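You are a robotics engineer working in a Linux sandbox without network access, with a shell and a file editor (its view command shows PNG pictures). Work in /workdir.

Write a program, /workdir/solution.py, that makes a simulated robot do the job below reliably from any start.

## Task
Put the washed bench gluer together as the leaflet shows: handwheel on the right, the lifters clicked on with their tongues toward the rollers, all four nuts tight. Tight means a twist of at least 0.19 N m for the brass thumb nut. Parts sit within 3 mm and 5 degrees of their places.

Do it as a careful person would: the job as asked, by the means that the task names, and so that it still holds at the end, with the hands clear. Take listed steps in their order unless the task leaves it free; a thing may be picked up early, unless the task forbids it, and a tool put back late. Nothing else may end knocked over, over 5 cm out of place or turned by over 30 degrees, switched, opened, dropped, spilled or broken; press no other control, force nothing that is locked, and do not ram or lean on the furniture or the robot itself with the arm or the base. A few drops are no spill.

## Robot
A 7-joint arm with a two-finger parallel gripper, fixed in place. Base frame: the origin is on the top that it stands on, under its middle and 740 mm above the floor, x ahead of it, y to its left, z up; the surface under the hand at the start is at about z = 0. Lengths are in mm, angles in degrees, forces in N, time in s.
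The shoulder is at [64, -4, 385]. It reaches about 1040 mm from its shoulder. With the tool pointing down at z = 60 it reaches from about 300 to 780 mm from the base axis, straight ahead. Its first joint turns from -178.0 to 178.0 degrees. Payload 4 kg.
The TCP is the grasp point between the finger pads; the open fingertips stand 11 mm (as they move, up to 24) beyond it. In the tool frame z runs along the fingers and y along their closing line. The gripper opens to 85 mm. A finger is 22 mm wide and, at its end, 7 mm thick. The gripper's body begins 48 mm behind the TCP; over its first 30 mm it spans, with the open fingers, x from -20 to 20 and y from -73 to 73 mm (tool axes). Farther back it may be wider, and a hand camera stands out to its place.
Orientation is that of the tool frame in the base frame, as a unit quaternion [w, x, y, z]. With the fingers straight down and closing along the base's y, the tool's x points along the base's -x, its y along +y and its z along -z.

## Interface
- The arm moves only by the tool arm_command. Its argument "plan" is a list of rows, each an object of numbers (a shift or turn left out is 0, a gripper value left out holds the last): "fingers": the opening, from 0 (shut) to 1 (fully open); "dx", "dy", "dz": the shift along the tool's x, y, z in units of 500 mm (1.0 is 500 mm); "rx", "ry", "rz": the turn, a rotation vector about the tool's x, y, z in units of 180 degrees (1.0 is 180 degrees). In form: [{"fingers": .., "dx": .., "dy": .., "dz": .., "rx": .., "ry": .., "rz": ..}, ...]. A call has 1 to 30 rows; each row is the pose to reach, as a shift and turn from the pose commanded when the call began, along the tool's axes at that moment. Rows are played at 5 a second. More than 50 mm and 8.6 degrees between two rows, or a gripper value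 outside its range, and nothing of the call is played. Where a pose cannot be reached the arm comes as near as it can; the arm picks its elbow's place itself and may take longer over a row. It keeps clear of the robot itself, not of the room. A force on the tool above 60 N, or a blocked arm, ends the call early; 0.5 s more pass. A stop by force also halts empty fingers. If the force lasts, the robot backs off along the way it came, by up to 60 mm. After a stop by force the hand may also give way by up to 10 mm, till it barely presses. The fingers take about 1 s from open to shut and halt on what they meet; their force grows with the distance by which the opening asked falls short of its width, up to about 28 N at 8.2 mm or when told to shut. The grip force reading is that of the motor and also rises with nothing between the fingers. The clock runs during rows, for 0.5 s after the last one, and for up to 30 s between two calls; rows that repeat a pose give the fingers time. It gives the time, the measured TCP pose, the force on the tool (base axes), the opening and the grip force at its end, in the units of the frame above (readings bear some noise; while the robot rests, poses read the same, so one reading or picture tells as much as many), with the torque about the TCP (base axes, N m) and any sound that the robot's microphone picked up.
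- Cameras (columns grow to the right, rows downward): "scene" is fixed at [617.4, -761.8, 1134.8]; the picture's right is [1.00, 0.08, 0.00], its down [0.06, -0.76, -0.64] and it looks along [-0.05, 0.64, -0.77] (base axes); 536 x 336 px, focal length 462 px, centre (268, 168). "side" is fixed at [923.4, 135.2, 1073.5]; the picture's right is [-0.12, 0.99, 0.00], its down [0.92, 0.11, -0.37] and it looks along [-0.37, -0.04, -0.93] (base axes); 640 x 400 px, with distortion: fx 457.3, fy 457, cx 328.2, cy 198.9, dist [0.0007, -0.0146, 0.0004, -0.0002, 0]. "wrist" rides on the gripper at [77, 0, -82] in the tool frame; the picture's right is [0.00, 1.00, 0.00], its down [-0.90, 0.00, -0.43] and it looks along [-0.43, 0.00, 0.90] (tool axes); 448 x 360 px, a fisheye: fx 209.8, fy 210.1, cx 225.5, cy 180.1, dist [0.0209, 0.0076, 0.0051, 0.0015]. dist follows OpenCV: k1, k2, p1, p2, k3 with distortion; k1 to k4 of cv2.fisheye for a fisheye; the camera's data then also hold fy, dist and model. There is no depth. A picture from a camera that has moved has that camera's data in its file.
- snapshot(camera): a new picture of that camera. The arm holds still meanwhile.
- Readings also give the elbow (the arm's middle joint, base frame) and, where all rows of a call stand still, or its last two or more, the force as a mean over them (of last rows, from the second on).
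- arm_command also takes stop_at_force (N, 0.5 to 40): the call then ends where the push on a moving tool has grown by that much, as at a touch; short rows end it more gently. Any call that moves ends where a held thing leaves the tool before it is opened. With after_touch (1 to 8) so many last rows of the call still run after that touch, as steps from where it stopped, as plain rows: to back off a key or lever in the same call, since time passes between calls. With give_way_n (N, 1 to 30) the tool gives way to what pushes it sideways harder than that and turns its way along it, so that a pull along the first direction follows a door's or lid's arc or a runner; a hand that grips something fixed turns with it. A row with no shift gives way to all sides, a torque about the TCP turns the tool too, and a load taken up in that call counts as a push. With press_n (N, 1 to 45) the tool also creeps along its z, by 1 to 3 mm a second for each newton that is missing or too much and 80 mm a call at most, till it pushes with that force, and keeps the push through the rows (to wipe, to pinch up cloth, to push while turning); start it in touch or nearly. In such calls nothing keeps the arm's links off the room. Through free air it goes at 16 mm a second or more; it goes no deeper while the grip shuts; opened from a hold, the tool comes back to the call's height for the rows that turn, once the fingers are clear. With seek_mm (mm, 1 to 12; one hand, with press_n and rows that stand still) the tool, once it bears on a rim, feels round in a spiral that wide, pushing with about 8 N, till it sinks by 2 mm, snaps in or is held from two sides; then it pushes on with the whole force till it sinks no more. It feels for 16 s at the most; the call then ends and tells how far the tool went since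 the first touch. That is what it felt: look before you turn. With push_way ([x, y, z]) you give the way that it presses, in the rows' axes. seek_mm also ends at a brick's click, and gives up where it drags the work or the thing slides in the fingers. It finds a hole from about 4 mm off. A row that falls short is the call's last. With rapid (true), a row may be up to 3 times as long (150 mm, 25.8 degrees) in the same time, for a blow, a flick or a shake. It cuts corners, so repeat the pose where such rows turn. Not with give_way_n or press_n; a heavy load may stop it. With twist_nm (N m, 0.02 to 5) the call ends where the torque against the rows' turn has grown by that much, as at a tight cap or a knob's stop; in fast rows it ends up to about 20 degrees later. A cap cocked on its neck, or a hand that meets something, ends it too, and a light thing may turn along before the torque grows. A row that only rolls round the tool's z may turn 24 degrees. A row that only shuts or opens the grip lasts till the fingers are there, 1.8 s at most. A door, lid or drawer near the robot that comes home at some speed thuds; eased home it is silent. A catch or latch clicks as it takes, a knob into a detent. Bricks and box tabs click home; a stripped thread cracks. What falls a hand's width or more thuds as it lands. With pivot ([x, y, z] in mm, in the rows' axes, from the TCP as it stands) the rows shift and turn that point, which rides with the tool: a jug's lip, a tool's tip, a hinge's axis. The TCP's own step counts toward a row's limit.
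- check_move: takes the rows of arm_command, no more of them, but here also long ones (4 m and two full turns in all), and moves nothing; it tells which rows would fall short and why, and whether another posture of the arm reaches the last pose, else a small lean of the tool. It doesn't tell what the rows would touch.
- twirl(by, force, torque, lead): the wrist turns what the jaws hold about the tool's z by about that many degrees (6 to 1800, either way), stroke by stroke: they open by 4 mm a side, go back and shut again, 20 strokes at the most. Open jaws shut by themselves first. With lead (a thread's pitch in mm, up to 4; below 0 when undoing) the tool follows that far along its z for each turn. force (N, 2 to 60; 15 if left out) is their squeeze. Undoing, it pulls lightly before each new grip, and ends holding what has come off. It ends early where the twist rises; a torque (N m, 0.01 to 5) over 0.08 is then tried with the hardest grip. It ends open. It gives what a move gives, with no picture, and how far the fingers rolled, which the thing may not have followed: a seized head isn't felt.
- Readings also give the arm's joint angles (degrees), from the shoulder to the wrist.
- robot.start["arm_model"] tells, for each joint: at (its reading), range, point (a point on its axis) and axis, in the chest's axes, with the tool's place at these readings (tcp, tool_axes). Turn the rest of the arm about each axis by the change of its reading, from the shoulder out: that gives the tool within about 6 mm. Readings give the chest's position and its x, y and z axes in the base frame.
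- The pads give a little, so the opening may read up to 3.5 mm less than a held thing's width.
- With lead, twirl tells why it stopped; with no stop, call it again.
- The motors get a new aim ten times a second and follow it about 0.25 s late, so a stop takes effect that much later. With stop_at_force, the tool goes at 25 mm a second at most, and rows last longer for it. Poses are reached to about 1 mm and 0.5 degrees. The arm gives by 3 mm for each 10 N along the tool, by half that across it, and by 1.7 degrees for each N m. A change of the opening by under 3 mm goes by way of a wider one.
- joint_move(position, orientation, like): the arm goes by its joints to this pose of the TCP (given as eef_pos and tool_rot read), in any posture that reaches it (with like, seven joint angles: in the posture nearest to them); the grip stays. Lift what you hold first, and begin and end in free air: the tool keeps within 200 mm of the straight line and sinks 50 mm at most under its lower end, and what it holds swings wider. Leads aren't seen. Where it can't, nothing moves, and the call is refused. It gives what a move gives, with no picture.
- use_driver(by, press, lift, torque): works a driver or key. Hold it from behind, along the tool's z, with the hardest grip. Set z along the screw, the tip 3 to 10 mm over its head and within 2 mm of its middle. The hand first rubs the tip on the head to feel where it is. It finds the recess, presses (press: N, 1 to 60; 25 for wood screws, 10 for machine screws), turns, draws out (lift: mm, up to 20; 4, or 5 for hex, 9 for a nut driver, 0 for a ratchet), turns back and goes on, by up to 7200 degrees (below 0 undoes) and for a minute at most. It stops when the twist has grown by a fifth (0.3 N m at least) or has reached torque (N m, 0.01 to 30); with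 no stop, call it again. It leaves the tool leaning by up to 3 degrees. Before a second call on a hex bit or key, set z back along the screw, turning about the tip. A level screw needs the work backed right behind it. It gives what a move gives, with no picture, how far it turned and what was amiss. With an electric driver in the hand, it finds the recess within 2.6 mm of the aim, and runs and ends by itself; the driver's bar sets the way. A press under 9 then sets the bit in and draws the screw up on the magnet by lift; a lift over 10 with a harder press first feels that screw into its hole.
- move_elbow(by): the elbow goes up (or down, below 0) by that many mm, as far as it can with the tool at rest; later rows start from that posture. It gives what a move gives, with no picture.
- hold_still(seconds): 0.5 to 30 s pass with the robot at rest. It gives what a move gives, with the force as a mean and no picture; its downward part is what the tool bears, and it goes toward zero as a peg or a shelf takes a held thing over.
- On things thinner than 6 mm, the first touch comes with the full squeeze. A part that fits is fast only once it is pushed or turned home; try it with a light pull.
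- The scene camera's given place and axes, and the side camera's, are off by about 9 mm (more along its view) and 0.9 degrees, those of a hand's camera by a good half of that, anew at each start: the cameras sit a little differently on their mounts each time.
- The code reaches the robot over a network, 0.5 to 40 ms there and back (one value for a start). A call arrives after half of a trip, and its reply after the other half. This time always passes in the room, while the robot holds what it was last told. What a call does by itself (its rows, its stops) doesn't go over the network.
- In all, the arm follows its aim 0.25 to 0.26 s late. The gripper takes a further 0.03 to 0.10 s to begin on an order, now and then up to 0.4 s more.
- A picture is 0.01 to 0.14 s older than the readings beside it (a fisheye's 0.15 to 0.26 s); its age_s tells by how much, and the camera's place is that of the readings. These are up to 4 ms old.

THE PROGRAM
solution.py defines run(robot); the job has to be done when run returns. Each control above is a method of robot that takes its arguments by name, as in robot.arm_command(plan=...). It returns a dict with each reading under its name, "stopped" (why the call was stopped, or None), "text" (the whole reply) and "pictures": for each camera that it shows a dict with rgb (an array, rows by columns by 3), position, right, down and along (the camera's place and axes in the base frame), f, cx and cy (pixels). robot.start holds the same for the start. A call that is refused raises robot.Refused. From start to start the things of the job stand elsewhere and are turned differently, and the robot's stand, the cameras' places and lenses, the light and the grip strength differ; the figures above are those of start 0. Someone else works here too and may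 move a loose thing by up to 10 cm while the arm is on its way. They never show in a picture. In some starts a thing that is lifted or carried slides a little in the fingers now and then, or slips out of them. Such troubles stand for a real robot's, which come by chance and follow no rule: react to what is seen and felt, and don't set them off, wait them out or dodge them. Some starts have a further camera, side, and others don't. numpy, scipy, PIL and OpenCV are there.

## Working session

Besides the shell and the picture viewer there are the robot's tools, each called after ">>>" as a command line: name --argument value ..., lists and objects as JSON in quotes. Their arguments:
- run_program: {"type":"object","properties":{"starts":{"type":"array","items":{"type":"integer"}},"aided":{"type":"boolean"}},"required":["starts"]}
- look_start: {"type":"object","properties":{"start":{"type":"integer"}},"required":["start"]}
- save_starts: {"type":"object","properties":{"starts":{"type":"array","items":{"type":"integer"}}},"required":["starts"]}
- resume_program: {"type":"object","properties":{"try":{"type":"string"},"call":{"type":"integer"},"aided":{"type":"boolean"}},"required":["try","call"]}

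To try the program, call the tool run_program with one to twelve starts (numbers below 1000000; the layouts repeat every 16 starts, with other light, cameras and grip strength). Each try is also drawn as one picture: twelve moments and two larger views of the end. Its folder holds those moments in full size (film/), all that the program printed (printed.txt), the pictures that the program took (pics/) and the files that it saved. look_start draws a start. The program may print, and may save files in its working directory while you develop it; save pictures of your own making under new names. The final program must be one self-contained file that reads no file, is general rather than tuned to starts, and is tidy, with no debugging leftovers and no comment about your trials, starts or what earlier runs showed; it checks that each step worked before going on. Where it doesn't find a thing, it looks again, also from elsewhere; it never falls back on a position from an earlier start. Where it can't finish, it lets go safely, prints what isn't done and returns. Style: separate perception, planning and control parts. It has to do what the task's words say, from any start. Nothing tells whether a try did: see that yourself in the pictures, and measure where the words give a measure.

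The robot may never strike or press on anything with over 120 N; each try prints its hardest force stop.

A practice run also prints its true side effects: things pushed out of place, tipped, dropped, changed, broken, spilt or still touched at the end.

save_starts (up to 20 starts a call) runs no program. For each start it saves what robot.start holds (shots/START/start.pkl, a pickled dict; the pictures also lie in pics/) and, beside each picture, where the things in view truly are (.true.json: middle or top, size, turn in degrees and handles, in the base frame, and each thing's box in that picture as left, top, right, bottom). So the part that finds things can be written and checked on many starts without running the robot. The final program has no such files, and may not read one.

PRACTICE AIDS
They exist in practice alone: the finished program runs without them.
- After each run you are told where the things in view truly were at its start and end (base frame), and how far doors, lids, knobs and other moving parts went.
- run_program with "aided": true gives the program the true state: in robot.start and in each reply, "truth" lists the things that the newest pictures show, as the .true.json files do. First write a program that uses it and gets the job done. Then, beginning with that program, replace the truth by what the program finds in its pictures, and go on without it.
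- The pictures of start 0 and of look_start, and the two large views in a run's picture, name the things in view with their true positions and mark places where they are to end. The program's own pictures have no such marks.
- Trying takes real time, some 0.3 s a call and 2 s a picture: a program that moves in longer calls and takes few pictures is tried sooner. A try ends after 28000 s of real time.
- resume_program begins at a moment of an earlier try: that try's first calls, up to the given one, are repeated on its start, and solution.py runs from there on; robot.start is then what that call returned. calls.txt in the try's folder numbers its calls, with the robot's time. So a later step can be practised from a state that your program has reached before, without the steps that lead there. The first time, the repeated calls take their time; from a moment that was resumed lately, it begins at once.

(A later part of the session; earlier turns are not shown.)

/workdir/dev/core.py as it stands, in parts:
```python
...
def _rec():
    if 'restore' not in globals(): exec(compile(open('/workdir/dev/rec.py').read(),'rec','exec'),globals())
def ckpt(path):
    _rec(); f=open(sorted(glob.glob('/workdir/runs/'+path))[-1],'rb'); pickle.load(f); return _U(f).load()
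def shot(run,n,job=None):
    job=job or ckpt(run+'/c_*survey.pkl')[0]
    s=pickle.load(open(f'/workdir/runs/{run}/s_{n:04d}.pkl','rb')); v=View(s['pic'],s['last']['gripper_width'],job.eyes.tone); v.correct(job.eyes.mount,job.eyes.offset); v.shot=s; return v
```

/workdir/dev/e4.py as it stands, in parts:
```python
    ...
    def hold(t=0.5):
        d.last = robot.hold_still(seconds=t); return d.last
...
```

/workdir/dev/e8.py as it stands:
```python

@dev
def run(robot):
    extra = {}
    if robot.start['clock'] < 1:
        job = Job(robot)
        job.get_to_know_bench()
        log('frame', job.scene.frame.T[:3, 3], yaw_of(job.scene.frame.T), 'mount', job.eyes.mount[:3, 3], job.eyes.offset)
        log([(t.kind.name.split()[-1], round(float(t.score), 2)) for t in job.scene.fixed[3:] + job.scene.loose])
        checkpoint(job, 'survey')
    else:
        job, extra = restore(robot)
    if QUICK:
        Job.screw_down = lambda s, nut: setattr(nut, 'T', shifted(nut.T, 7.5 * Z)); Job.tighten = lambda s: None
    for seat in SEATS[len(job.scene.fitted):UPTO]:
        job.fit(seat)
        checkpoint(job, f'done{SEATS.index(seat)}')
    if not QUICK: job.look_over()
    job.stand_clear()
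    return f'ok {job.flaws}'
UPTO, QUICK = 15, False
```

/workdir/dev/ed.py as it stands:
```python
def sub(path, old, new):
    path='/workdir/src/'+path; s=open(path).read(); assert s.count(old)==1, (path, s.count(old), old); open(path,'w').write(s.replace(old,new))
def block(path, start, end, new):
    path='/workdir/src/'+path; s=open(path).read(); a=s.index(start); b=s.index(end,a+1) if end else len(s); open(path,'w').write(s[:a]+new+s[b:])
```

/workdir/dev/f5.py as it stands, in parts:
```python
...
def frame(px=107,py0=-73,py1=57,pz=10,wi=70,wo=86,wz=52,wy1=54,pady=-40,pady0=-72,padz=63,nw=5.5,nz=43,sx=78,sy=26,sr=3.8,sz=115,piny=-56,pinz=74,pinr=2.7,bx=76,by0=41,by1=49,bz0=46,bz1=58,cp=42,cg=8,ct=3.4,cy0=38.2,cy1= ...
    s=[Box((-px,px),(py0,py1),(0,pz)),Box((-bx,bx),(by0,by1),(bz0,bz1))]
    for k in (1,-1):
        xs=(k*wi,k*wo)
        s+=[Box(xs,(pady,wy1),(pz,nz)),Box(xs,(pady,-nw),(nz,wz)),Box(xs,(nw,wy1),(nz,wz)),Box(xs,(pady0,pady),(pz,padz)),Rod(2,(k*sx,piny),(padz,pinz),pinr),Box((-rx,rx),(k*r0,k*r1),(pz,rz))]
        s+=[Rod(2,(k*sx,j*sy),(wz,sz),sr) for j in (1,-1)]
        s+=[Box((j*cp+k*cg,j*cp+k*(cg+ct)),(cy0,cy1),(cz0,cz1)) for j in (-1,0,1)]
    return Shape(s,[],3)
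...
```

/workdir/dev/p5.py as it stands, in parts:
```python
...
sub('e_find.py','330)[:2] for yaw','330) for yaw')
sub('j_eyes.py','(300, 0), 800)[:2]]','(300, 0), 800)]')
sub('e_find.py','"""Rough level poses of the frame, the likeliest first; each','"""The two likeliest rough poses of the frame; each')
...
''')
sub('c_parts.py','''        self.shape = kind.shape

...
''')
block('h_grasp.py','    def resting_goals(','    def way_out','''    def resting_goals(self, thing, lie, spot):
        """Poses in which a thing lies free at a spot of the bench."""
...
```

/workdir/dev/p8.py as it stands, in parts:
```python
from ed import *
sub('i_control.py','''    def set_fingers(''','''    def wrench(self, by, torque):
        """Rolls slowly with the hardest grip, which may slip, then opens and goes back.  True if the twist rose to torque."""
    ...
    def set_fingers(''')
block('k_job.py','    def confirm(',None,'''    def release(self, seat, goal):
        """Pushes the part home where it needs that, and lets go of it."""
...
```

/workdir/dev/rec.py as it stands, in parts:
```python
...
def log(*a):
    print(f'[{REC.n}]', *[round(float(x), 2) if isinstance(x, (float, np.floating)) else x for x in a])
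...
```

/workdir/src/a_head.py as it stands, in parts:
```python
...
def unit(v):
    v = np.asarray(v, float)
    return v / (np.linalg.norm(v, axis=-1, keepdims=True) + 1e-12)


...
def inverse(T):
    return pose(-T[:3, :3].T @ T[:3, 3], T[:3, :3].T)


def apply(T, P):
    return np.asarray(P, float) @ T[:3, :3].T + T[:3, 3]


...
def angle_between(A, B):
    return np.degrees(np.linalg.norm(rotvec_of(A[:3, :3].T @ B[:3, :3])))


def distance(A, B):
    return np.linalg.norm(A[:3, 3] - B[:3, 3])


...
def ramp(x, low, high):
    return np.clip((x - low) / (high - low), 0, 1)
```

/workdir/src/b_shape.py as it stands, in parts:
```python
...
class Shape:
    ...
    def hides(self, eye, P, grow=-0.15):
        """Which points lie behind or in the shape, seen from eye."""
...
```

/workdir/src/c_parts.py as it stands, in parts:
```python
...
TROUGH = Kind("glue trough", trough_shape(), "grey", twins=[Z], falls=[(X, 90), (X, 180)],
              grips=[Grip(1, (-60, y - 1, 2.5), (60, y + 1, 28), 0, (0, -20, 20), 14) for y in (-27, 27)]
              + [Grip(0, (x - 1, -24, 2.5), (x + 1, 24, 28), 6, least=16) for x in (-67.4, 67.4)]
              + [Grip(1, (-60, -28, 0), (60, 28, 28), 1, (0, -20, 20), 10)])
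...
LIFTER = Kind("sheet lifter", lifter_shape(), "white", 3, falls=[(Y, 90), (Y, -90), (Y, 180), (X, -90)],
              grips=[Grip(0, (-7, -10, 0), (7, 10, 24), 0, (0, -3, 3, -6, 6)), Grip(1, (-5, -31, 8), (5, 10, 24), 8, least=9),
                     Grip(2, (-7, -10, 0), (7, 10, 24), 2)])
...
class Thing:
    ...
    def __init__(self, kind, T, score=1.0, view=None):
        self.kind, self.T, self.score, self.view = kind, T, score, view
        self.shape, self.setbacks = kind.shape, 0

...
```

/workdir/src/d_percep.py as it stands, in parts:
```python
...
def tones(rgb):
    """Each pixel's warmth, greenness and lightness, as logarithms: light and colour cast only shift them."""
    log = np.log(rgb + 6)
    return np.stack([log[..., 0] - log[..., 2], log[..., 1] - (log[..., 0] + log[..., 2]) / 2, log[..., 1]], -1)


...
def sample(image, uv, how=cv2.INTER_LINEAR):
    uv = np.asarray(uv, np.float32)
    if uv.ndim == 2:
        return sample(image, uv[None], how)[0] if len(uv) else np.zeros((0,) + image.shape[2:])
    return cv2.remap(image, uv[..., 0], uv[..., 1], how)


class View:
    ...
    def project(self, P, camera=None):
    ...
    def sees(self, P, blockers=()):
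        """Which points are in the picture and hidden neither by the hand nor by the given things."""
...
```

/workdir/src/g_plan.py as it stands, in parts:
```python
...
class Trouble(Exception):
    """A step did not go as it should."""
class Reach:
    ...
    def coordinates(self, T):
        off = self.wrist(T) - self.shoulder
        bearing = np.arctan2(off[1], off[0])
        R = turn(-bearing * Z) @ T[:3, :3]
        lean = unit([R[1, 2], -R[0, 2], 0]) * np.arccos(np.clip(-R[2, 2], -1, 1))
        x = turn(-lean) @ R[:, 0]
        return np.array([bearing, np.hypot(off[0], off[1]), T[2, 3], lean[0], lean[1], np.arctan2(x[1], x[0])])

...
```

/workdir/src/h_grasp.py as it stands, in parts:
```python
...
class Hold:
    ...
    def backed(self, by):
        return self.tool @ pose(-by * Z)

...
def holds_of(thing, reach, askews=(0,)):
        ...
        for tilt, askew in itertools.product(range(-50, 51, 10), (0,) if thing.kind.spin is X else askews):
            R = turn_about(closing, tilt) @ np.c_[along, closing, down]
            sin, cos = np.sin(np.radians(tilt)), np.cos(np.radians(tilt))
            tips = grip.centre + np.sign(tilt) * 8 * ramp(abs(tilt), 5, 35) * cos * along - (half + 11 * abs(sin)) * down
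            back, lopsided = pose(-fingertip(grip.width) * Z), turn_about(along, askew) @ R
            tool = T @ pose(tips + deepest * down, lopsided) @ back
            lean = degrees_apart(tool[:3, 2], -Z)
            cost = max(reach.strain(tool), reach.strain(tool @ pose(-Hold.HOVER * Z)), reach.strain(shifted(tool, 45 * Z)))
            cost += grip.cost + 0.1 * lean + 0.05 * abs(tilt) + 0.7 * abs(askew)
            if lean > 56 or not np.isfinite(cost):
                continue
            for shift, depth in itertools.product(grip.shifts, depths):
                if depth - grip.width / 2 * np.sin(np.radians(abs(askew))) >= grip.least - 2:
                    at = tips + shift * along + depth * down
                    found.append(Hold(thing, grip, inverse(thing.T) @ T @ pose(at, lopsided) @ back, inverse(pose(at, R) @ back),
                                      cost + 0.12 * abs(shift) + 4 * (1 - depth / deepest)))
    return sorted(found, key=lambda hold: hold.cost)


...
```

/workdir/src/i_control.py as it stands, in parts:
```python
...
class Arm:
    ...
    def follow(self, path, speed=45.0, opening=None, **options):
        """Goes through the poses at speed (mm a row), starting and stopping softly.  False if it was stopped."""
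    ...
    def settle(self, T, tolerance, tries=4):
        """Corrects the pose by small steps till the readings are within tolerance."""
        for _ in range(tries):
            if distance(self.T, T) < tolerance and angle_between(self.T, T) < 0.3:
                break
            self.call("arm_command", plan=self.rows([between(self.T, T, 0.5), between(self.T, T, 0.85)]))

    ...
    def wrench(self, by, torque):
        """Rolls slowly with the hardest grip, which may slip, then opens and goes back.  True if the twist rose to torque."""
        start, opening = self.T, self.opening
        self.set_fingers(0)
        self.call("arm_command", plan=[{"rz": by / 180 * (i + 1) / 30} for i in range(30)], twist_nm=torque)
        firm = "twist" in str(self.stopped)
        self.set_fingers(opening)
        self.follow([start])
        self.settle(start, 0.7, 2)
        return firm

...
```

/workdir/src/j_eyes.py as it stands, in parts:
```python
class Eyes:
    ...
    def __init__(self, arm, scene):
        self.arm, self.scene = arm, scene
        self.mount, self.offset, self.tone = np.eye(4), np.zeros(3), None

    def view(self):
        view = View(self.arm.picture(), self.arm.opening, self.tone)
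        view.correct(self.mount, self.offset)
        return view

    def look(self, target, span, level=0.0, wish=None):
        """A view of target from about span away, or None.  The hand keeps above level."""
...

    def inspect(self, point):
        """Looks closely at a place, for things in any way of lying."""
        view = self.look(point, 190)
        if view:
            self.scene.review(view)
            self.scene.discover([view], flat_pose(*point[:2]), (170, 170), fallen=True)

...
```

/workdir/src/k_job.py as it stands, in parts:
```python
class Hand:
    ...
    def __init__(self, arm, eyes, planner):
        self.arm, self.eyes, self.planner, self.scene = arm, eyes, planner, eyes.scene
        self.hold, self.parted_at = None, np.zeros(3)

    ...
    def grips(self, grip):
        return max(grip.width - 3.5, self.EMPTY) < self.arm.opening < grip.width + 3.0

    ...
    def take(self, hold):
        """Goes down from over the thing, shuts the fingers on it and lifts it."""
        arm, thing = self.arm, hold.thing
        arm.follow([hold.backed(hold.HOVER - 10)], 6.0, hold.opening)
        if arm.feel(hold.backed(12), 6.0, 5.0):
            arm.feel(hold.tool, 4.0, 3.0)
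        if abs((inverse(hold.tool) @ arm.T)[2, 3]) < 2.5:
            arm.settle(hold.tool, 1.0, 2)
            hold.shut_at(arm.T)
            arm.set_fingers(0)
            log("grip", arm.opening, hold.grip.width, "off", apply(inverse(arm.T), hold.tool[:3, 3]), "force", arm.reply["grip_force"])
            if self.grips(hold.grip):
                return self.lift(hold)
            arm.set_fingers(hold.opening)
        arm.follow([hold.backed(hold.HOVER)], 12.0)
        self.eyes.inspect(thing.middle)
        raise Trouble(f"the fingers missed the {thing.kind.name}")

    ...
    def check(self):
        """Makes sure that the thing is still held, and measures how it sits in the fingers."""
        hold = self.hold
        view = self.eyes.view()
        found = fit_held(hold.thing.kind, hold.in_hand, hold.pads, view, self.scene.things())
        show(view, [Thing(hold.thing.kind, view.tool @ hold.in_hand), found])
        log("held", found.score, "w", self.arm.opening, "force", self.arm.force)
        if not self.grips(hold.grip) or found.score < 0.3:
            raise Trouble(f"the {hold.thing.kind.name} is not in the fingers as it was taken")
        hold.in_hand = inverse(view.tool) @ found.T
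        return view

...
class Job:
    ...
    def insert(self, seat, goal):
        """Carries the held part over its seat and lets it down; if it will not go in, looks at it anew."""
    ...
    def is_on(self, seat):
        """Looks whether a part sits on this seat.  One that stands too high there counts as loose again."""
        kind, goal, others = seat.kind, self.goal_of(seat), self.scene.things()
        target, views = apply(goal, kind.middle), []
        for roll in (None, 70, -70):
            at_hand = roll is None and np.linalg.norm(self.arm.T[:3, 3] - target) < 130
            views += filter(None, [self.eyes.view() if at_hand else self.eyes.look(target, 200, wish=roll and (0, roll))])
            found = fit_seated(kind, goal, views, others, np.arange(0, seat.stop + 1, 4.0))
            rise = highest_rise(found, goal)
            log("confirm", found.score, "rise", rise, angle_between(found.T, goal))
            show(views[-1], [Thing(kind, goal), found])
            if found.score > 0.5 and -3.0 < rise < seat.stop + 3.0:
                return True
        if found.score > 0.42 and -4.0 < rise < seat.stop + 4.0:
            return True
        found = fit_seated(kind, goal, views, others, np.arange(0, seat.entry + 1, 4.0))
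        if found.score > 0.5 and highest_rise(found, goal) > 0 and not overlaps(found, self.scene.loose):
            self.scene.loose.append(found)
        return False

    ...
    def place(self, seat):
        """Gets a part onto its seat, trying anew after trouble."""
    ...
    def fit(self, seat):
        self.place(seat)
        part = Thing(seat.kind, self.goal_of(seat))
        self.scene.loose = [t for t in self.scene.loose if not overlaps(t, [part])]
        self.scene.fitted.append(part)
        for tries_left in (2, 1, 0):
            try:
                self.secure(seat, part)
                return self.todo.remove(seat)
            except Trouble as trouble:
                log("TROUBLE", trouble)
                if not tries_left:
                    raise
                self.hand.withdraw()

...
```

View /workdir/start0/pics/000_scene.png

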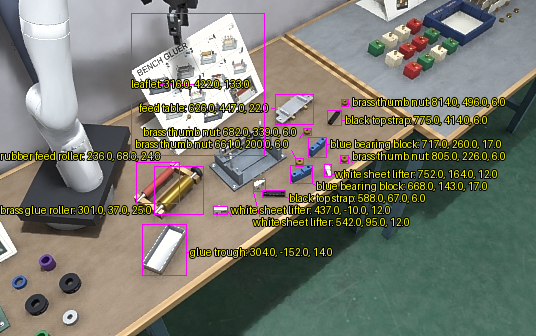

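```bash
cd /workdir; cat > /tmp/p.py <<'EOF'
import sys; sys.path.insert(0,'/workdir/dev')
from ed import *
sub('i_control.py','firm = "twist" in str(self.stopped)','firm = "torque" in str(self.stopped)')
sub('k_job.py','if found.score > 0.42 and -4.0 < rise < seat.stop + 4.0:','if found.score > 0.5 and -4.0 < rise < seat.stop + 4.0:')
sub('k_job.py','if found.score > 0.5 and -3.0 < rise < seat.stop + 3.0:','if found.score > 0.58 and -3.0 < rise < seat.stop + 3.0:')
sub('k_job.py','self.hold, self.parted_at = None, np.zeros(3)','self.hold, self.parted_at, self.doubts = None, np.zeros(3), 0')
sub('k_job.py','''        if not self.grips(hold.grip) or found.score < 0.3:
            raise Trouble(f"the {hold.thing.kind.name} is not in the fingers as it was taken")
        hold.in_hand = inverse(view.tool) @ found.T
''','''        if not self.grips(hold.grip) or found.score < 0.3 - 0.08 * self.doubts:
            self.doubts += self.grips(hold.grip)
            raise Trouble(f"the {hold.thing.kind.name} is not in the fingers as it was taken")
        hold.in_hand = inverse(view.tool) @ found.T
''')
sub('k_job.py','''        self.place(seat)
        part =''','''        self.hand.doubts = 0
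        self.place(seat)
        part =''')
EOF
python /tmp/p.py; grep -n -B12 -A6 "missed the thumb" runs/029_start8/log.txt | cut -c1-260; cd dev; python - <<'EOF'
from core import *
ims=[shot('029_start6',n).rgb.astype(np.uint8) for n in (230+2,234,240,245) if os.path.exists(f'/workdir/runs/029_start6/s_{n:04d}.pkl')]
print(len(ims), sorted(os.path.basename(f) for f in glob.glob('/workdir/runs/029_start6/s_02[2-5]*')))
ims=[cv2.resize(i,None,fx=1.6,fy=1.6,interpolation=cv2.INTER_CUBIC) for i in ims]
while len(ims)<4: ims.append(ims[0]*0)
cv2.imwrite('/workdir/v/a.png',np.vstack([np.hstack(ims[:2]),np.hstack(ims[2:4])])[...,::-1])
EOF
tail -5 ../runs/029_start6/printed.txt | cut -c1-300; ls ../runs/029_start6/pics | head -3; cat ../shots/0/pics/*wrist*.true.json | head -c 900
```

```text
234-[592] nut 0.88 4.18 False [120.5, 311.1, 663.5]
235-   [595] twirl 0 {'by': 1402.831700046303, 'force': 60, 'torque': 0.13, 'lead': 1.25} t=1273.0 p=[336.8, 335.6, 127.2] f=[-0.5, 0.2, -1.0] m=[0.0, 0.02, -0.02] w=37.6 q7=-165 fingers rolled: 720.0 | strokes: 5
236-[597] nut 0.87 2.32 False [122.8, 307.3, 667.1]
237-   [599] twirl 0 {'by': 867.2754500868546, 'force': 60, 'torque': 0.13, 'lead': 1.25} t=1343.0 p=[337.1, 336.3, 126.1] f=[-0.1, -0.1, -0.6] m=[-0.02, 0.01, 0.01] w=37.6 q7=-51 fingers rolled: 553.0 | strokes: 6 | stopped: the twist at the wrist rose to the
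238-[601] nut 0.79 0 True [216.5, 224.0, 704.6]
239-[604] CHECKPOINT snug13
240-   [659] arm_comm 30 {'twist_nm': 0.22} t=1503.7 p=[335.8, 336.2, 126.6] f=[0.7, 0.6, 0.3] m=[0.05, -0.02, -0.07] w=24.3 q7=-60 stopped in row 10: the torque grew by the amount asked; the commanded pose is now the measured one
241-   [688] arm_comm 30 {'twist_nm': 0.22} t=1583.2 p=[332.7, 337.2, 125.6] f=[0.9, -0.5, 0.6] m=[0.02, 0.0, -0.09] w=24.3 q7=-61 stopped in row 11: the torque grew by the amount asked; the commanded pose is now the measured one
242-[695] CHECKPOINT done12
243-[697] elbow 31 31 miss 40.27 off 34.55 room [194.05  39.12 176.48]
244-[699] hover thumb nut [ 54.73 418.07   6.12] moved 0.38 0.0 score 0.86
245-[705] elbow 5 5 miss 4.03 off 39.99 room [179.12  51.12 186.23]
246:[707] TROUBLE the fingers missed the thumb nut
247-[710] elbow 33 33 miss 11.65 off 79.0 room [193.85  50.89 174.61]
248-[713] hover thumb nut [ -5.48 425.36   6.1 ] moved 0.3 0.0 score 0.92
249-[719] grip 24.5 24.2 off [-0.31 -0.76 -0.12] force 20.6
250-[722]    fit 0.85 [-0.48  0.    0.  ] 0.0
251-[722]    fit 0.84 [-1.27 -0.    1.03] 0.94
252-[722] held 0.85 w 24.5 force [ 0.  -0.7  0.5]
4 ['s_0223.pkl', 's_0232.pkl', 's_0234.pkl', 's_0240.pkl', 's_0245.pkl', 's_0249.pkl', 's_0253.pkl', 's_0257.pkl']
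Trouble('the sheet lifter is no longer where it was') real 731 calls 390
000_scene.json
000_scene.png
000_side.json
{"time_s": 0.0, "things": [{"name": "glue trough", "centre": [304.0, -152.0, 14.0], "size": [137.0, 56.0, 28.0], "yaw": 72.0, "tilt": 0, "foot_top_z": [0.0, 28.0], "box": [28, 113, 74, 154]}, {"name": "brass glue roller", "centre": [301.0, 37.0, 25.0], "size": [42.0, 42.0, 191.0], "yaw": -30.0, "tilt": 90, "foot_top_z": [0.0, 50.0], "box": [67, 101, 142, 157]}, {"name": "rubber feed roller", "centre": [236.0, 68.0, 24.0], "size": [24.0, 24.0, 180.0], "yaw": -30.0, "tilt": 90, "foot_top_z": [10.0, 38.0], "box": [73, 72, 148, 124]}, {"name": "blue bearing block", "centre": [668.0, 143.0, 17.0], "size": [16.0, 70.0, 34.0], "yaw": -53.0, "tilt": 0, "foot_top_z": [0.0, 34.0], "box": [158, 238, 175, 261]}, {"name": "black top strap", "centre": [775.0, 414.0, 6.0], "size": [16.0, 70.0, 12.0], "yaw": 153.0, "tilt": 0, "foot_top_z": [0.0, 12.0], "box": [242, 265, 263, 277]}, {"name": "blue bearin
```

View /workdir/v/a.png

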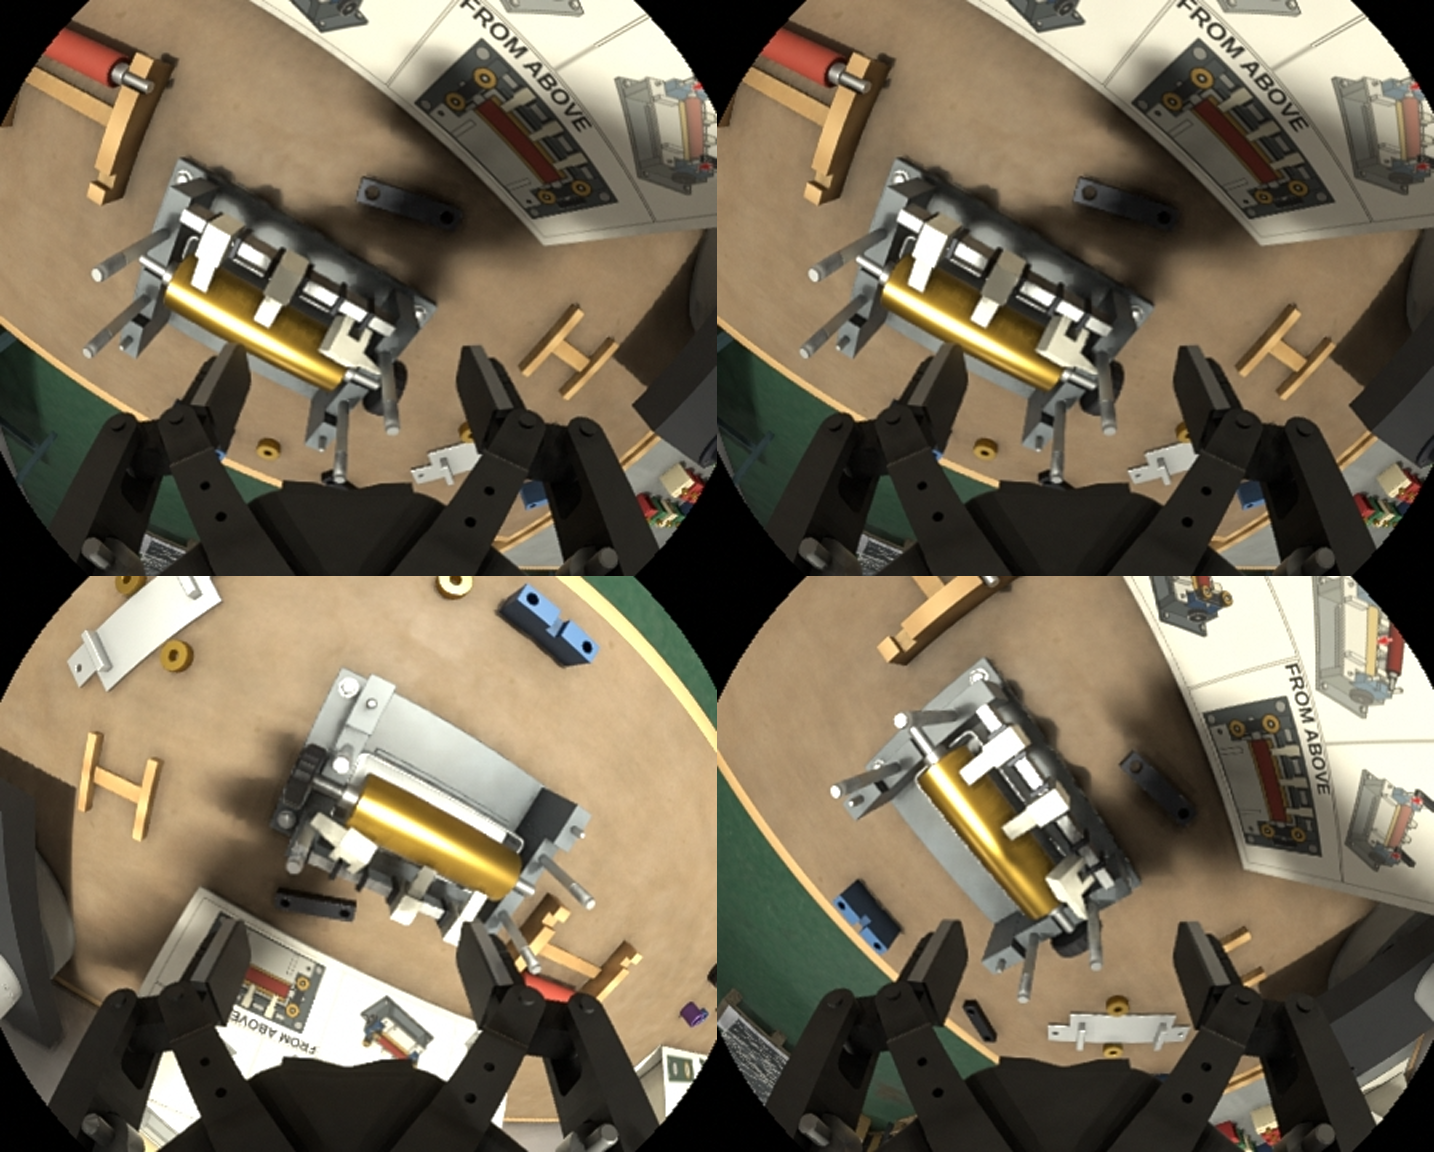

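```bash
cd /workdir; sed -n '697,706p' runs/029_start8/calls.txt | cut -c1-330; cd dev; cat > t21.py <<'EOF'
from core import *
# tones of lifters vs frame vs trough
for run in sys.argv[1:]:
    fs=sorted(glob.glob(f'/workdir/runs/{run}/c_*done4.pkl') or glob.glob(f'/workdir/runs/{run}/c_*done3.pkl'))
    if not fs: continue
    job,_=ckpt(fs[-1].split('runs/')[1]); n=int(fs[-1].split('c_')[-1][:4])
    m=max(int(f[-8:-4]) for f in glob.glob(f'/workdir/runs/{run}/s_*.pkl') if int(f[-8:-4])<n)
    v=shot(run,m,job); t=tones(cv2.GaussianBlur(v.rgb,(0,0),.7))-v.bench; out=[]
    for name,things in (('lift',[x for x in job.scene.fitted if x.kind is LIFTER]),('frame',[job.scene.frame]),('trough',[x for x in job.scene.fitted if x.kind is TROUGH])):
        S=[]
        for x in things:
            P=apply(x.T,x.shape.skin); eye=apply(inverse(x.T),v.eye); ok=((unit(eye-x.shape.skin)*x.shape.skin_normals).sum(1)>.3)&~x.shape.hides(eye,x.shape.skin)&v.sees(P,job.scene.things(x))
            S.append(sample(t.astype(np.float32),v.project(P[ok])))
        S=np.vstack(S); out.append(f'{name} w{np.percentile(S[:,0],[15,50,85])} g{np.percentile(S[:,1],[15,50,85])} l{np.percentile(S[:,2],[15,50,85])}')
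    print(run,v.bench,*out,sep='\n   ')
EOF
python t21.py 029_start6 029_start2 029_start8 029_start14 023_start15 023_start5 023_start0 024_start3
```

```text
697 1598.0 s arm_command
698 1599.1 s hold_still
699 1599.1 s snapshot
700 1600.3 s arm_command
701 1602.8 s arm_command
702 1604.3 s arm_command
703 1607.1 s arm_command
704 1607.1 s check_move
705 1608.8 s arm_command
706 1610.0 s hold_still
029_start6
   [0.39 0.05 5.13]
   lift w[-0.34 -0.24 -0.11] g[-0.03  0.    0.01] l[-0.39  0.23  0.43]
   frame w[-0.37 -0.33 -0.19] g[-0.02 -0.01 -0.  ] l[-1.24 -0.53 -0.07]
   trough w[-0.33 -0.3  -0.11] g[-0.02 -0.01  0.01] l[-1.22 -0.82 -0.44]
029_start2
   [0.31 0.02 5.09]
   lift w[-0.31 -0.26 -0.22] g[-0.02 -0.01  0.01] l[-0.41  0.22  0.45]
   frame w[-0.39 -0.35 -0.29] g[-0.02 -0.01 -0.01] l[-0.93 -0.18  0.18]
   trough w[-0.33 -0.31 -0.24] g[-0.02 -0.02 -0.01] l[-0.66  0.01  0.26]
029_start8
   [0.44 0.01 5.07]
   lift w[-0.38 -0.27 -0.13] g[-0.    0.01  0.01] l[-0.28  0.25  0.49]
   frame w[-0.38 -0.32 -0.18] g[-0.02 -0.02 -0.01] l[-1.24 -0.6  -0.12]
   trough w[-0.33 -0.26 -0.19] g[-0.02 -0.02 -0.  ] l[-1.19 -0.72 -0.31]
029_start14
   [0.35 0.01 4.77]
   lift w[-0.3  -0.25 -0.14] g[-0.    0.01  0.02] l[-0.04  0.44  0.71]
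   frame w[-0.38 -0.34 -0.23] g[-0.02 -0.01 -0.  ] l[-0.97 -0.38  0.11]
   trough w[-0.32 -0.31 -0.2 ] g[-0.01 -0.    0.01] l[-1.02 -0.47 -0.05]
023_start15
   [0.22 0.02 4.88]
   lift w[-0.23 -0.22 -0.12] g[-0.02  0.    0.02] l[-0.01  0.52  0.68]
   frame w[-0.38 -0.33 -0.23] g[-0.01 -0.01 -0.  ] l[-0.93 -0.29  0.27]
   trough w[-0.33 -0.3  -0.23] g[-0.01 -0.01  0.  ] l[-0.79 -0.38  0.03]
023_start5
   [0.28 0.01 4.83]
   lift w[-0.31 -0.26 -0.21] g[-0.01  0.    0.02] l[-0.26  0.37  0.72]
   frame w[-0.39 -0.37 -0.3 ] g[-0.01 -0.01 -0.  ] l[-0.82  0.02  0.37]
   trough w[-0.34 -0.33 -0.27] g[-0.01 -0.01  0.  ] l[-0.67  0.06  0.41]
023_start0
   [0.2  0.01 4.94]
   lift w[-0.22 -0.2  -0.12] g[-0.01  0.    0.01] l[-0.14  0.41  0.58]
   frame w[-0.38 -0.33 -0.21] g[-0.02 -0.01 -0.01] l[-1.02 -0.42  0.09]
   trough w[-0.35 -0.27 -0.23] g[-0.01 -0.01  0.  ] l[-0.95 -0.55 -0.07]
```

```bash
cd /workdir; cat > /tmp/p.py <<'EOF'
import sys; sys.path.insert(0,'/workdir/dev')
from ed import *
sub('c_parts.py','self.shape, self.setbacks = kind.shape, 0','self.shape, self.setbacks, self.missed_from = kind.shape, 0, []')
sub('h_grasp.py','''            cost += grip.cost + 0.1 * lean + 0.05 * abs(tilt) + 0.7 * abs(askew)
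''','''            cost += grip.cost + 0.1 * lean + 0.05 * abs(tilt) + 0.7 * abs(askew)
            cost += sum(8 * ramp(angle_between(tool, missed), 45, 0) for missed in thing.missed_from)
''')
sub('k_job.py','''        if abs((inverse(hold.tool) @ arm.T)[2, 3]) < 2.5:
            arm.settle(hold.tool, 1.0, 2)
            hold.shut_at''','''        short = (inverse(hold.tool) @ arm.T)[2, 3]
        log("short", short, arm.stopped) if abs(short) > 2.5 else None
        if abs(short) < 2.5 or not arm.stopped:
            arm.settle(hold.tool, 1.0, 2)
        if distance(arm.T, hold.tool) < 3.0:
            hold.shut_at''')
sub('k_job.py','''        arm.follow([hold.backed(hold.HOVER)], 12.0)
''','''        arm.follow([hold.backed(hold.HOVER)], 12.0)
        thing.missed_from.append(hold.tool)
''')
sub('j_eyes.py','''        self.mount, self.offset, self.tone = np.eye(4), np.zeros(3), None
''','''        self.mount, self.offset, self.tone, self.overviews = np.eye(4), np.zeros(3), None, []
''')
sub('j_eyes.py','''    def inspect(self, point):''','''    def overlook(self):
        """Takes pictures of the gluer from two sides, and keeps them to tell later what has changed."""
        side = 1 if self.arm.reach.coordinates(self.arm.T)[5] > 0 else -1
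        views = [self.look(apply(self.scene.frame.T, 50 * Z), 240, wish=(0, roll * side)) for roll in (75, -75)]
        self.overviews = list(filter(None, views))

    def inspect(self, point):''')
sub('k_job.py','''        self.hand.doubts = 0
''','''        self.hand.doubts = 0
        self.eyes.overlook()
''')
EOF
python /tmp/p.py; sed -i 's/^UPTO, QUICK = .*/UPTO, QUICK = 15, True/' dev/e8.py; ./build.sh dev/rec.py dev/e8.py
```

```text
2092 solution.py
```

>>> run_program --starts '[7,9,10,11,12,13]'

```text
start 7: the program ran to its end; ended at 1380 s after 930 calls; force stops 0; side effects: none; picture: runs/030_start7/film.png
truly, at the start (base frame, mm): glue trough middle [491.0, -48.0, 14.0], turned -10.0 degrees; brass glue roller middle [312.0, -7.0, 25.0], turned -22.0 degrees; rubber feed roller middle [243.0, 15.0, 24.0], turned -22.0 degrees; blue bearing block middle [575.0, 64.0, 17.0], turned -138.0 degrees; black top strap middle [688.0, 94.0, 6.0], turned 120.0 degrees; blue bearing block middle [781.0, 470.0, 17.0], turned 40.0 degrees; black top strap middle [604.0, 307.0, 6.0], turned 6.0 degrees; feed table middle [544.0, 406.0, 22.0], turned 47.0 degrees; brass thumb nut middle [705.0, 267.0, 6.0], turned 140.0 degrees; brass thumb nut middle [713.0, 335.0, 6.0], turned 24.0 degrees; brass thumb nut middle [766.0, 314.0, 6.0], turned 67.0 degrees; brass thumb nut middle [849.0, 298.0, 6.0], turned 71.0 degrees; white sheet lifter middle [585.0, -10.0, 12.0], turned -123.0 degrees; white sheet lifter middle [586.0, 134.0, 12.0], turned 151.0 degrees; white sheet lifter middle [644.0, 249.0, 12.0], turned 145.0 degrees; leaflet middle [247.0, 366.0, 133.0], turned 51.0 degrees
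truly, at the end (base frame, mm): glue trough middle [491.0, 195.0, 24.0], turned 45.0 degrees; brass glue roller middle [496.0, 199.0, 48.0], turned -45.0 degrees; rubber feed roller middle [491.0, 195.0, 81.0], turned 135.0 degrees; blue bearing block middle [436.0, 140.0, 69.0], turned -135.0 degrees; black top strap middle [546.0, 251.0, 92.0], turned -135.0 degrees; blue bearing block middle [547.0, 250.0, 69.0], turned 45.0 degrees; black top strap middle [436.0, 140.0, 92.0], turned 45.0 degrees; feed table middle [523.0, 163.0, 73.0], turned 45.0 degrees; brass thumb nut middle [418.0, 158.0, 111.0], turned -85.0 degrees; brass thumb nut middle [565.0, 231.0, 111.0], turned 166.0 degrees; brass thumb nut middle [528.0, 268.0, 104.0], turned 90.0 degrees; brass thumb nut middle [455.0, 121.0, 111.0], turned -81.0 degrees; white sheet lifter middle [497.0, 249.0, 60.0], turned 45.0 degrees; white sheet lifter middle [467.0, 219.0, 60.0], turned 45.0 degrees; white sheet lifter middle [437.0, 189.0, 60.0], turned 45.0 degrees; roller rest middle [276.0, 1.0, 14.0], turned 68.0 degrees
ok [] real 1218 calls 930

start 9: the program ran to its end; ended at 1808 s after 1256 calls; force stops 0; side effects: none; picture: runs/030_start9/film.png
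truly, at the start (base frame, mm): glue trough middle [629.0, 456.0, 14.0], turned -29.0 degrees; brass glue roller middle [665.0, 309.0, 25.0], turned 122.0 degrees; rubber feed roller middle [708.0, 251.0, 24.0], turned 122.0 degrees; blue bearing block middle [-2.0, 497.0, 17.0], turned -94.0 degrees; black top strap middle [284.0, 169.0, 6.0], turned -173.0 degrees; blue bearing block middle [152.0, 526.0, 17.0], turned -139.0 degrees; black top strap middle [287.0, 516.0, 6.0], turned -151.0 degrees; feed table middle [5.0, 364.0, 10.0], turned 9.0 degrees; brass thumb nut middle [264.0, 293.0, 6.0], turned -127.0 degrees; brass thumb nut middle [204.0, 317.0, 6.0], turned -137.0 degrees; brass thumb nut middle [241.0, 441.0, 6.0], turned 152.0 degrees; brass thumb nut middle [-24.0, 454.0, 6.0], turned 35.0 degrees; white sheet lifter middle [457.0, 497.0, 12.0], turned 32.0 degrees; white sheet lifter middle [469.0, 432.0, 12.0], turned -103.0 degrees; white sheet lifter middle [381.0, 437.0, 12.0], turned 19.0 degrees; feed table rest middle [160.0, 225.0, 6.0], turned -180.0 degrees
truly, at the end (base frame, mm): glue trough middle [416.0, 311.0, 24.0], turned -180.0 degrees; brass glue roller middle [410.0, 310.0, 48.0], turned 90.0 degrees; rubber feed roller middle [707.0, 250.0, 24.0], turned 122.0 degrees; blue bearing block middle [159.0, 401.0, 8.0], turned 46.0 degrees; black top strap middle [284.0, 169.0, 6.0], turned -173.0 degrees; blue bearing block middle [494.0, 311.0, 69.0], turned 180.0 degrees; black top strap middle [287.0, 516.0, 6.0], turned -151.0 degrees; feed table middle [415.0, 354.0, 73.0], turned -180.0 degrees; brass thumb nut middle [264.0, 293.0, 6.0], turned -127.0 degrees; brass thumb nut middle [204.0, 317.0, 6.0], turned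 -137.0 degrees; brass thumb nut middle [241.0, 441.0, 6.0], turned 152.0 degrees; brass thumb nut middle [-24.0, 454.0, 6.0], turned 35.0 degrees; white sheet lifter middle [373.0, 276.0, 60.0], turned -180.0 degrees; white sheet lifter middle [415.0, 276.0, 60.0], turned -180.0 degrees; white sheet lifter middle [457.0, 276.0, 60.0], turned 180.0 degrees; feed table rest middle [160.0, 225.0, 6.0], turned -180.0 degrees
Trouble('the bearing block cannot be held as it needs to be') real 1613 calls 1256

start 10: the program ran to its end; ended at 1065 s after 742 calls; force stops 0; side effects: none; picture: runs/030_start10/film.png
truly, at the start (base frame, mm): glue trough middle [710.0, 419.0, 14.0], turned -77.0 degrees; brass glue roller middle [704.0, 295.0, 25.0], turned 85.0 degrees; rubber feed roller middle [704.0, 222.0, 24.0], turned 86.0 degrees; blue bearing block middle [267.0, 266.0, 17.0], turned -106.0 degrees; black top strap middle [354.0, 180.0, 6.0], turned 80.0 degrees; blue bearing block middle [-25.0, 393.0, 17.0], turned 144.0 degrees; black top strap middle [136.0, 390.0, 6.0], turned 116.0 degrees; feed table middle [116.0, 271.0, 22.0], turned -146.0 degrees; brass thumb nut middle [244.0, 509.0, 6.0], turned -60.0 degrees; brass thumb nut middle [213.0, 458.0, 6.0], turned -110.0 degrees; brass thumb nut middle [160.0, 528.0, 6.0], turned -176.0 degrees; brass thumb nut middle [105.0, 502.0, 6.0], turned -61.0 degrees; white sheet lifter middle [565.0, 350.0, 12.0], turned 151.0 degrees; white sheet lifter middle [412.0, 472.0, 12.0], turned 153.0 degrees; white sheet lifter middle [315.0, 474.0, 12.0], turned 156.0 degrees; leaflet middle [364.0, 44.0, 133.0], turned -178.0 degrees
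truly, at the end (base frame, mm): glue trough middle [414.0, 310.0, 24.0], turned -179.0 degrees; brass glue roller middle [410.0, 310.0, 48.0], turned 90.0 degrees; rubber feed roller middle [415.0, 310.0, 81.0], turned 90.0 degrees; blue bearing block middle [494.0, 310.0, 69.0], turned -180.0 degrees; black top strap middle [494.0, 311.0, 92.0], turned 0.0 degrees; blue bearing block middle [337.0, 310.0, 69.0], turned -180.0 degrees; black top strap middle [338.0, 310.0, 92.0], turned 0.0 degrees; feed table middle [415.0, 355.0, 73.0], turned -180.0 degrees; brass thumb nut middle [337.0, 336.0, 111.0], turned -121.0 degrees; brass thumb nut middle [493.0, 284.0, 111.0], turned -162.0 degrees; brass thumb nut middle [337.0, 284.0, 111.0], turned 147.0 degrees; brass thumb nut middle [493.0, 336.0, 111.0], turned -173.0 degrees; white sheet lifter middle [415.0, 276.0, 60.0], turned -180.0 degrees; white sheet lifter middle [457.0, 276.0, 60.0], turned -180.0 degrees; white sheet lifter middle [373.0, 276.0, 60.0], turned -180.0 degrees; roller rest middle [706.0, 258.0, 14.0], turned 176.0 degrees
ok [] real 934 calls 742

start 11: the program ran to its end; ended at 964 s after 685 calls; force stops 0; side effects: none; picture: runs/030_start11/film.png
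truly, at the start (base frame, mm): glue trough middle [633.0, 419.0, 14.0], turned -144.0 degrees; brass glue roller middle [710.0, 239.0, 25.0], turned 72.0 degrees; rubber feed roller middle [694.0, 168.0, 24.0], turned 72.0 degrees; blue bearing block middle [338.0, 465.0, 17.0], turned -79.0 degrees; black top strap middle [210.0, 310.0, 6.0], turned 168.0 degrees; blue bearing block middle [475.0, 151.0, 17.0], turned -89.0 degrees; black top strap middle [12.0, 439.0, 6.0], turned 152.0 degrees; feed table middle [59.0, 292.0, 10.0], turned 173.0 degrees; brass thumb nut middle [269.0, 242.0, 6.0], turned 82.0 degrees; brass thumb nut middle [219.0, 412.0, 6.0], turned 167.0 degrees; brass thumb nut middle [160.0, 440.0, 6.0], turned -53.0 degrees; brass thumb nut middle [78.0, 460.0, 6.0], turned 104.0 degrees; white sheet lifter middle [501.0, 388.0, 12.0], turned 125.0 degrees; white sheet lifter middle [323.0, 382.0, 12.0], turned -157.0 degrees; white sheet lifter middle [386.0, 343.0, 12.0], turned 1.0 degrees; feed table rest middle [160.0, 175.0, 6.0], turned -180.0 degrees
truly, at the end (base frame, mm): glue trough middle [414.0, 261.0, 24.0], turned 180.0 degrees; brass glue roller middle [409.0, 260.0, 48.0], turned 90.0 degrees; rubber feed roller middle [414.0, 260.0, 81.0], turned 90.0 degrees; blue bearing block middle [336.0, 260.0, 69.0], turned 0.0 degrees; black top strap middle [494.0, 261.0, 92.0], turned 0.0 degrees; blue bearing block middle [493.0, 261.0, 69.0], turned -180.0 degrees; black top strap middle [337.0, 261.0, 93.0], turned 180.0 degrees; feed table middle [414.0, 305.0, 73.0], turned 180.0 degrees; brass thumb nut middle [493.0, 234.0, 111.0], turned 113.0 degrees; brass thumb nut middle [337.0, 286.0, 111.0], turned 146.0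 degrees; brass thumb nut middle [337.0, 234.0, 111.0], turned -169.0 degrees; brass thumb nut middle [493.0, 286.0, 111.0], turned 5.0 degrees; white sheet lifter middle [373.0, 226.0, 60.0], turned -180.0 degrees; white sheet lifter middle [457.0, 226.0, 60.0], turned -180.0 degrees; white sheet lifter middle [415.0, 226.0, 60.0], turned 180.0 degrees; roller rest middle [704.0, 202.0, 14.0], turned 163.0 degrees
ok [] real 846 calls 685

start 12: the program ran to its end; ended at 995 s after 704 calls; force stops 0; side effects: none; picture: runs/030_start12/film.png
truly, at the start (base frame, mm): glue trough middle [651.0, 467.0, 14.0], turned -176.0 degrees; brass glue roller middle [719.0, 360.0, 25.0], turned 70.0 degrees; rubber feed roller middle [700.0, 290.0, 24.0], turned 70.0 degrees; blue bearing block middle [244.0, 298.0, 17.0], turned 101.0 degrees; black top strap middle [253.0, 254.0, 6.0], turned 81.0 degrees; blue bearing block middle [201.0, 377.0, 17.0], turned -172.0 degrees; black top strap middle [209.0, 464.0, 6.0], turned 161.0 degrees; feed table middle [70.0, 418.0, 21.0], turned -50.0 degrees; brass thumb nut middle [315.0, 426.0, 6.0], turned -52.0 degrees; brass thumb nut middle [288.0, 515.0, 6.0], turned -70.0 degrees; brass thumb nut middle [141.0, 448.0, 6.0], turned -166.0 degrees; white sheet lifter middle [473.0, 435.0, 12.0], turned 30.0 degrees; white sheet lifter middle [500.0, 504.0, 12.0], turned 53.0 degrees; white sheet lifter middle [377.0, 461.0, 12.0], turned -56.0 degrees; leaflet middle [534.0, 99.0, 133.0], turned -172.0 degrees
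truly, at the end (base frame, mm): glue trough middle [416.0, 311.0, 24.0], turned 0.0 degrees; brass glue roller middle [410.0, 310.0, 48.0], turned 90.0 degrees; rubber feed roller middle [414.0, 310.0, 81.0], turned 90.0 degrees; blue bearing block middle [494.0, 310.0, 69.0], turned 0.0 degrees; black top strap middle [494.0, 310.0, 92.0], turned 0.0 degrees; blue bearing block middle [336.0, 310.0, 69.0], turned -180.0 degrees; black top strap middle [337.0, 310.0, 92.0], turned -1.0 degrees; feed table middle [416.0, 354.0, 73.0], turned -180.0 degrees; brass thumb nut middle [493.0, 284.0, 111.0], turned -123.0 degrees; brass thumb nut middle [337.0, 336.0, 111.0], turned -177.0 degrees; brass thumb nut middle [337.0, 284.0, 111.0], turned 62.0 degrees; brass thumb nut middle [493.0, 336.0, 111.0], turned -93.0 degrees; white sheet lifter middle [415.0, 276.0, 60.0], turned -180.0 degrees; white sheet lifter middle [373.0, 276.0, 60.0], turned -180.0 degrees; white sheet lifter middle [457.0, 276.0, 60.0], turned -180.0 degrees; leaflet middle [534.0, 99.0, 133.0], turned -172.0 degrees
ok [] real 914 calls 704

start 13: the program ran to its end; ended at 1367 s after 922 calls; force stops 0; side effects: none; picture: runs/030_start13/film.png
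truly, at the start (base frame, mm): glue trough middle [619.0, 486.0, 14.0], turned 15.0 degrees; brass glue roller middle [705.0, 314.0, 25.0], turned 94.0 degrees; rubber feed roller middle [715.0, 243.0, 24.0], turned 94.0 degrees; blue bearing block middle [514.0, 207.0, 17.0], turned -36.0 degrees; black top strap middle [123.0, 487.0, 6.0], turned 72.0 degrees; blue bearing block middle [-26.0, 484.0, 17.0], turned 143.0 degrees; black top strap middle [115.0, 359.0, 6.0], turned 65.0 degrees; feed table middle [94.0, 325.0, 18.0], turned 9.0 degrees; brass thumb nut middle [239.0, 285.0, 6.0], turned -20.0 degrees; brass thumb nut middle [232.0, 357.0, 6.0], turned 74.0 degrees; brass thumb nut middle [191.0, 425.0, 6.0], turned 152.0 degrees; brass thumb nut middle [-4.0, 396.0, 6.0], turned -43.0 degrees; white sheet lifter middle [472.0, 492.0, 12.0], turned -108.0 degrees; white sheet lifter middle [484.0, 430.0, 12.0], turned -147.0 degrees; white sheet lifter middle [337.0, 453.0, 12.0], turned -80.0 degrees; feed table rest middle [160.0, 225.0, 6.0], turned -180.0 degrees
truly, at the end (base frame, mm): glue trough middle [233.0, 489.0, 14.0], turned 119.0 degrees; brass glue roller middle [705.0, 314.0, 25.0], turned 94.0 degrees; rubber feed roller middle [715.0, 243.0, 24.0], turned 94.0 degrees; blue bearing block middle [514.0, 207.0, 17.0], turned -36.0 degrees; black top strap middle [123.0, 487.0, 6.0], turned 72.0 degrees; blue bearing block middle [-26.0, 484.0, 17.0], turned 143.0 degrees; black top strap middle [115.0, 359.0, 6.0], turned 65.0 degrees; feed table middle [94.0, 325.0, 18.0], turned 9.0 degrees; brass thumb nut middle [239.0, 285.0, 6.0], turned -20.0 degrees; brass thumb nut middle [232.0, 357.0, 6.0], turned 74.0 degrees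; brass thumb nut middle [191.0, 425.0, 6.0], turned 152.0 degrees; brass thumb nut middle [-4.0, 396.0, 6.0], turned -43.0 degrees; white sheet lifter middle [472.0, 492.0, 12.0], turned -108.0 degrees; white sheet lifter middle [484.0, 430.0, 12.0], turned -147.0 degrees; white sheet lifter middle [337.0, 453.0, 12.0], turned -80.0 degrees; feed table rest middle [160.0, 225.0, 6.0], turned -180.0 degrees
Trouble('the glue trough cannot be held as it needs to be') real 1235 calls 922
```

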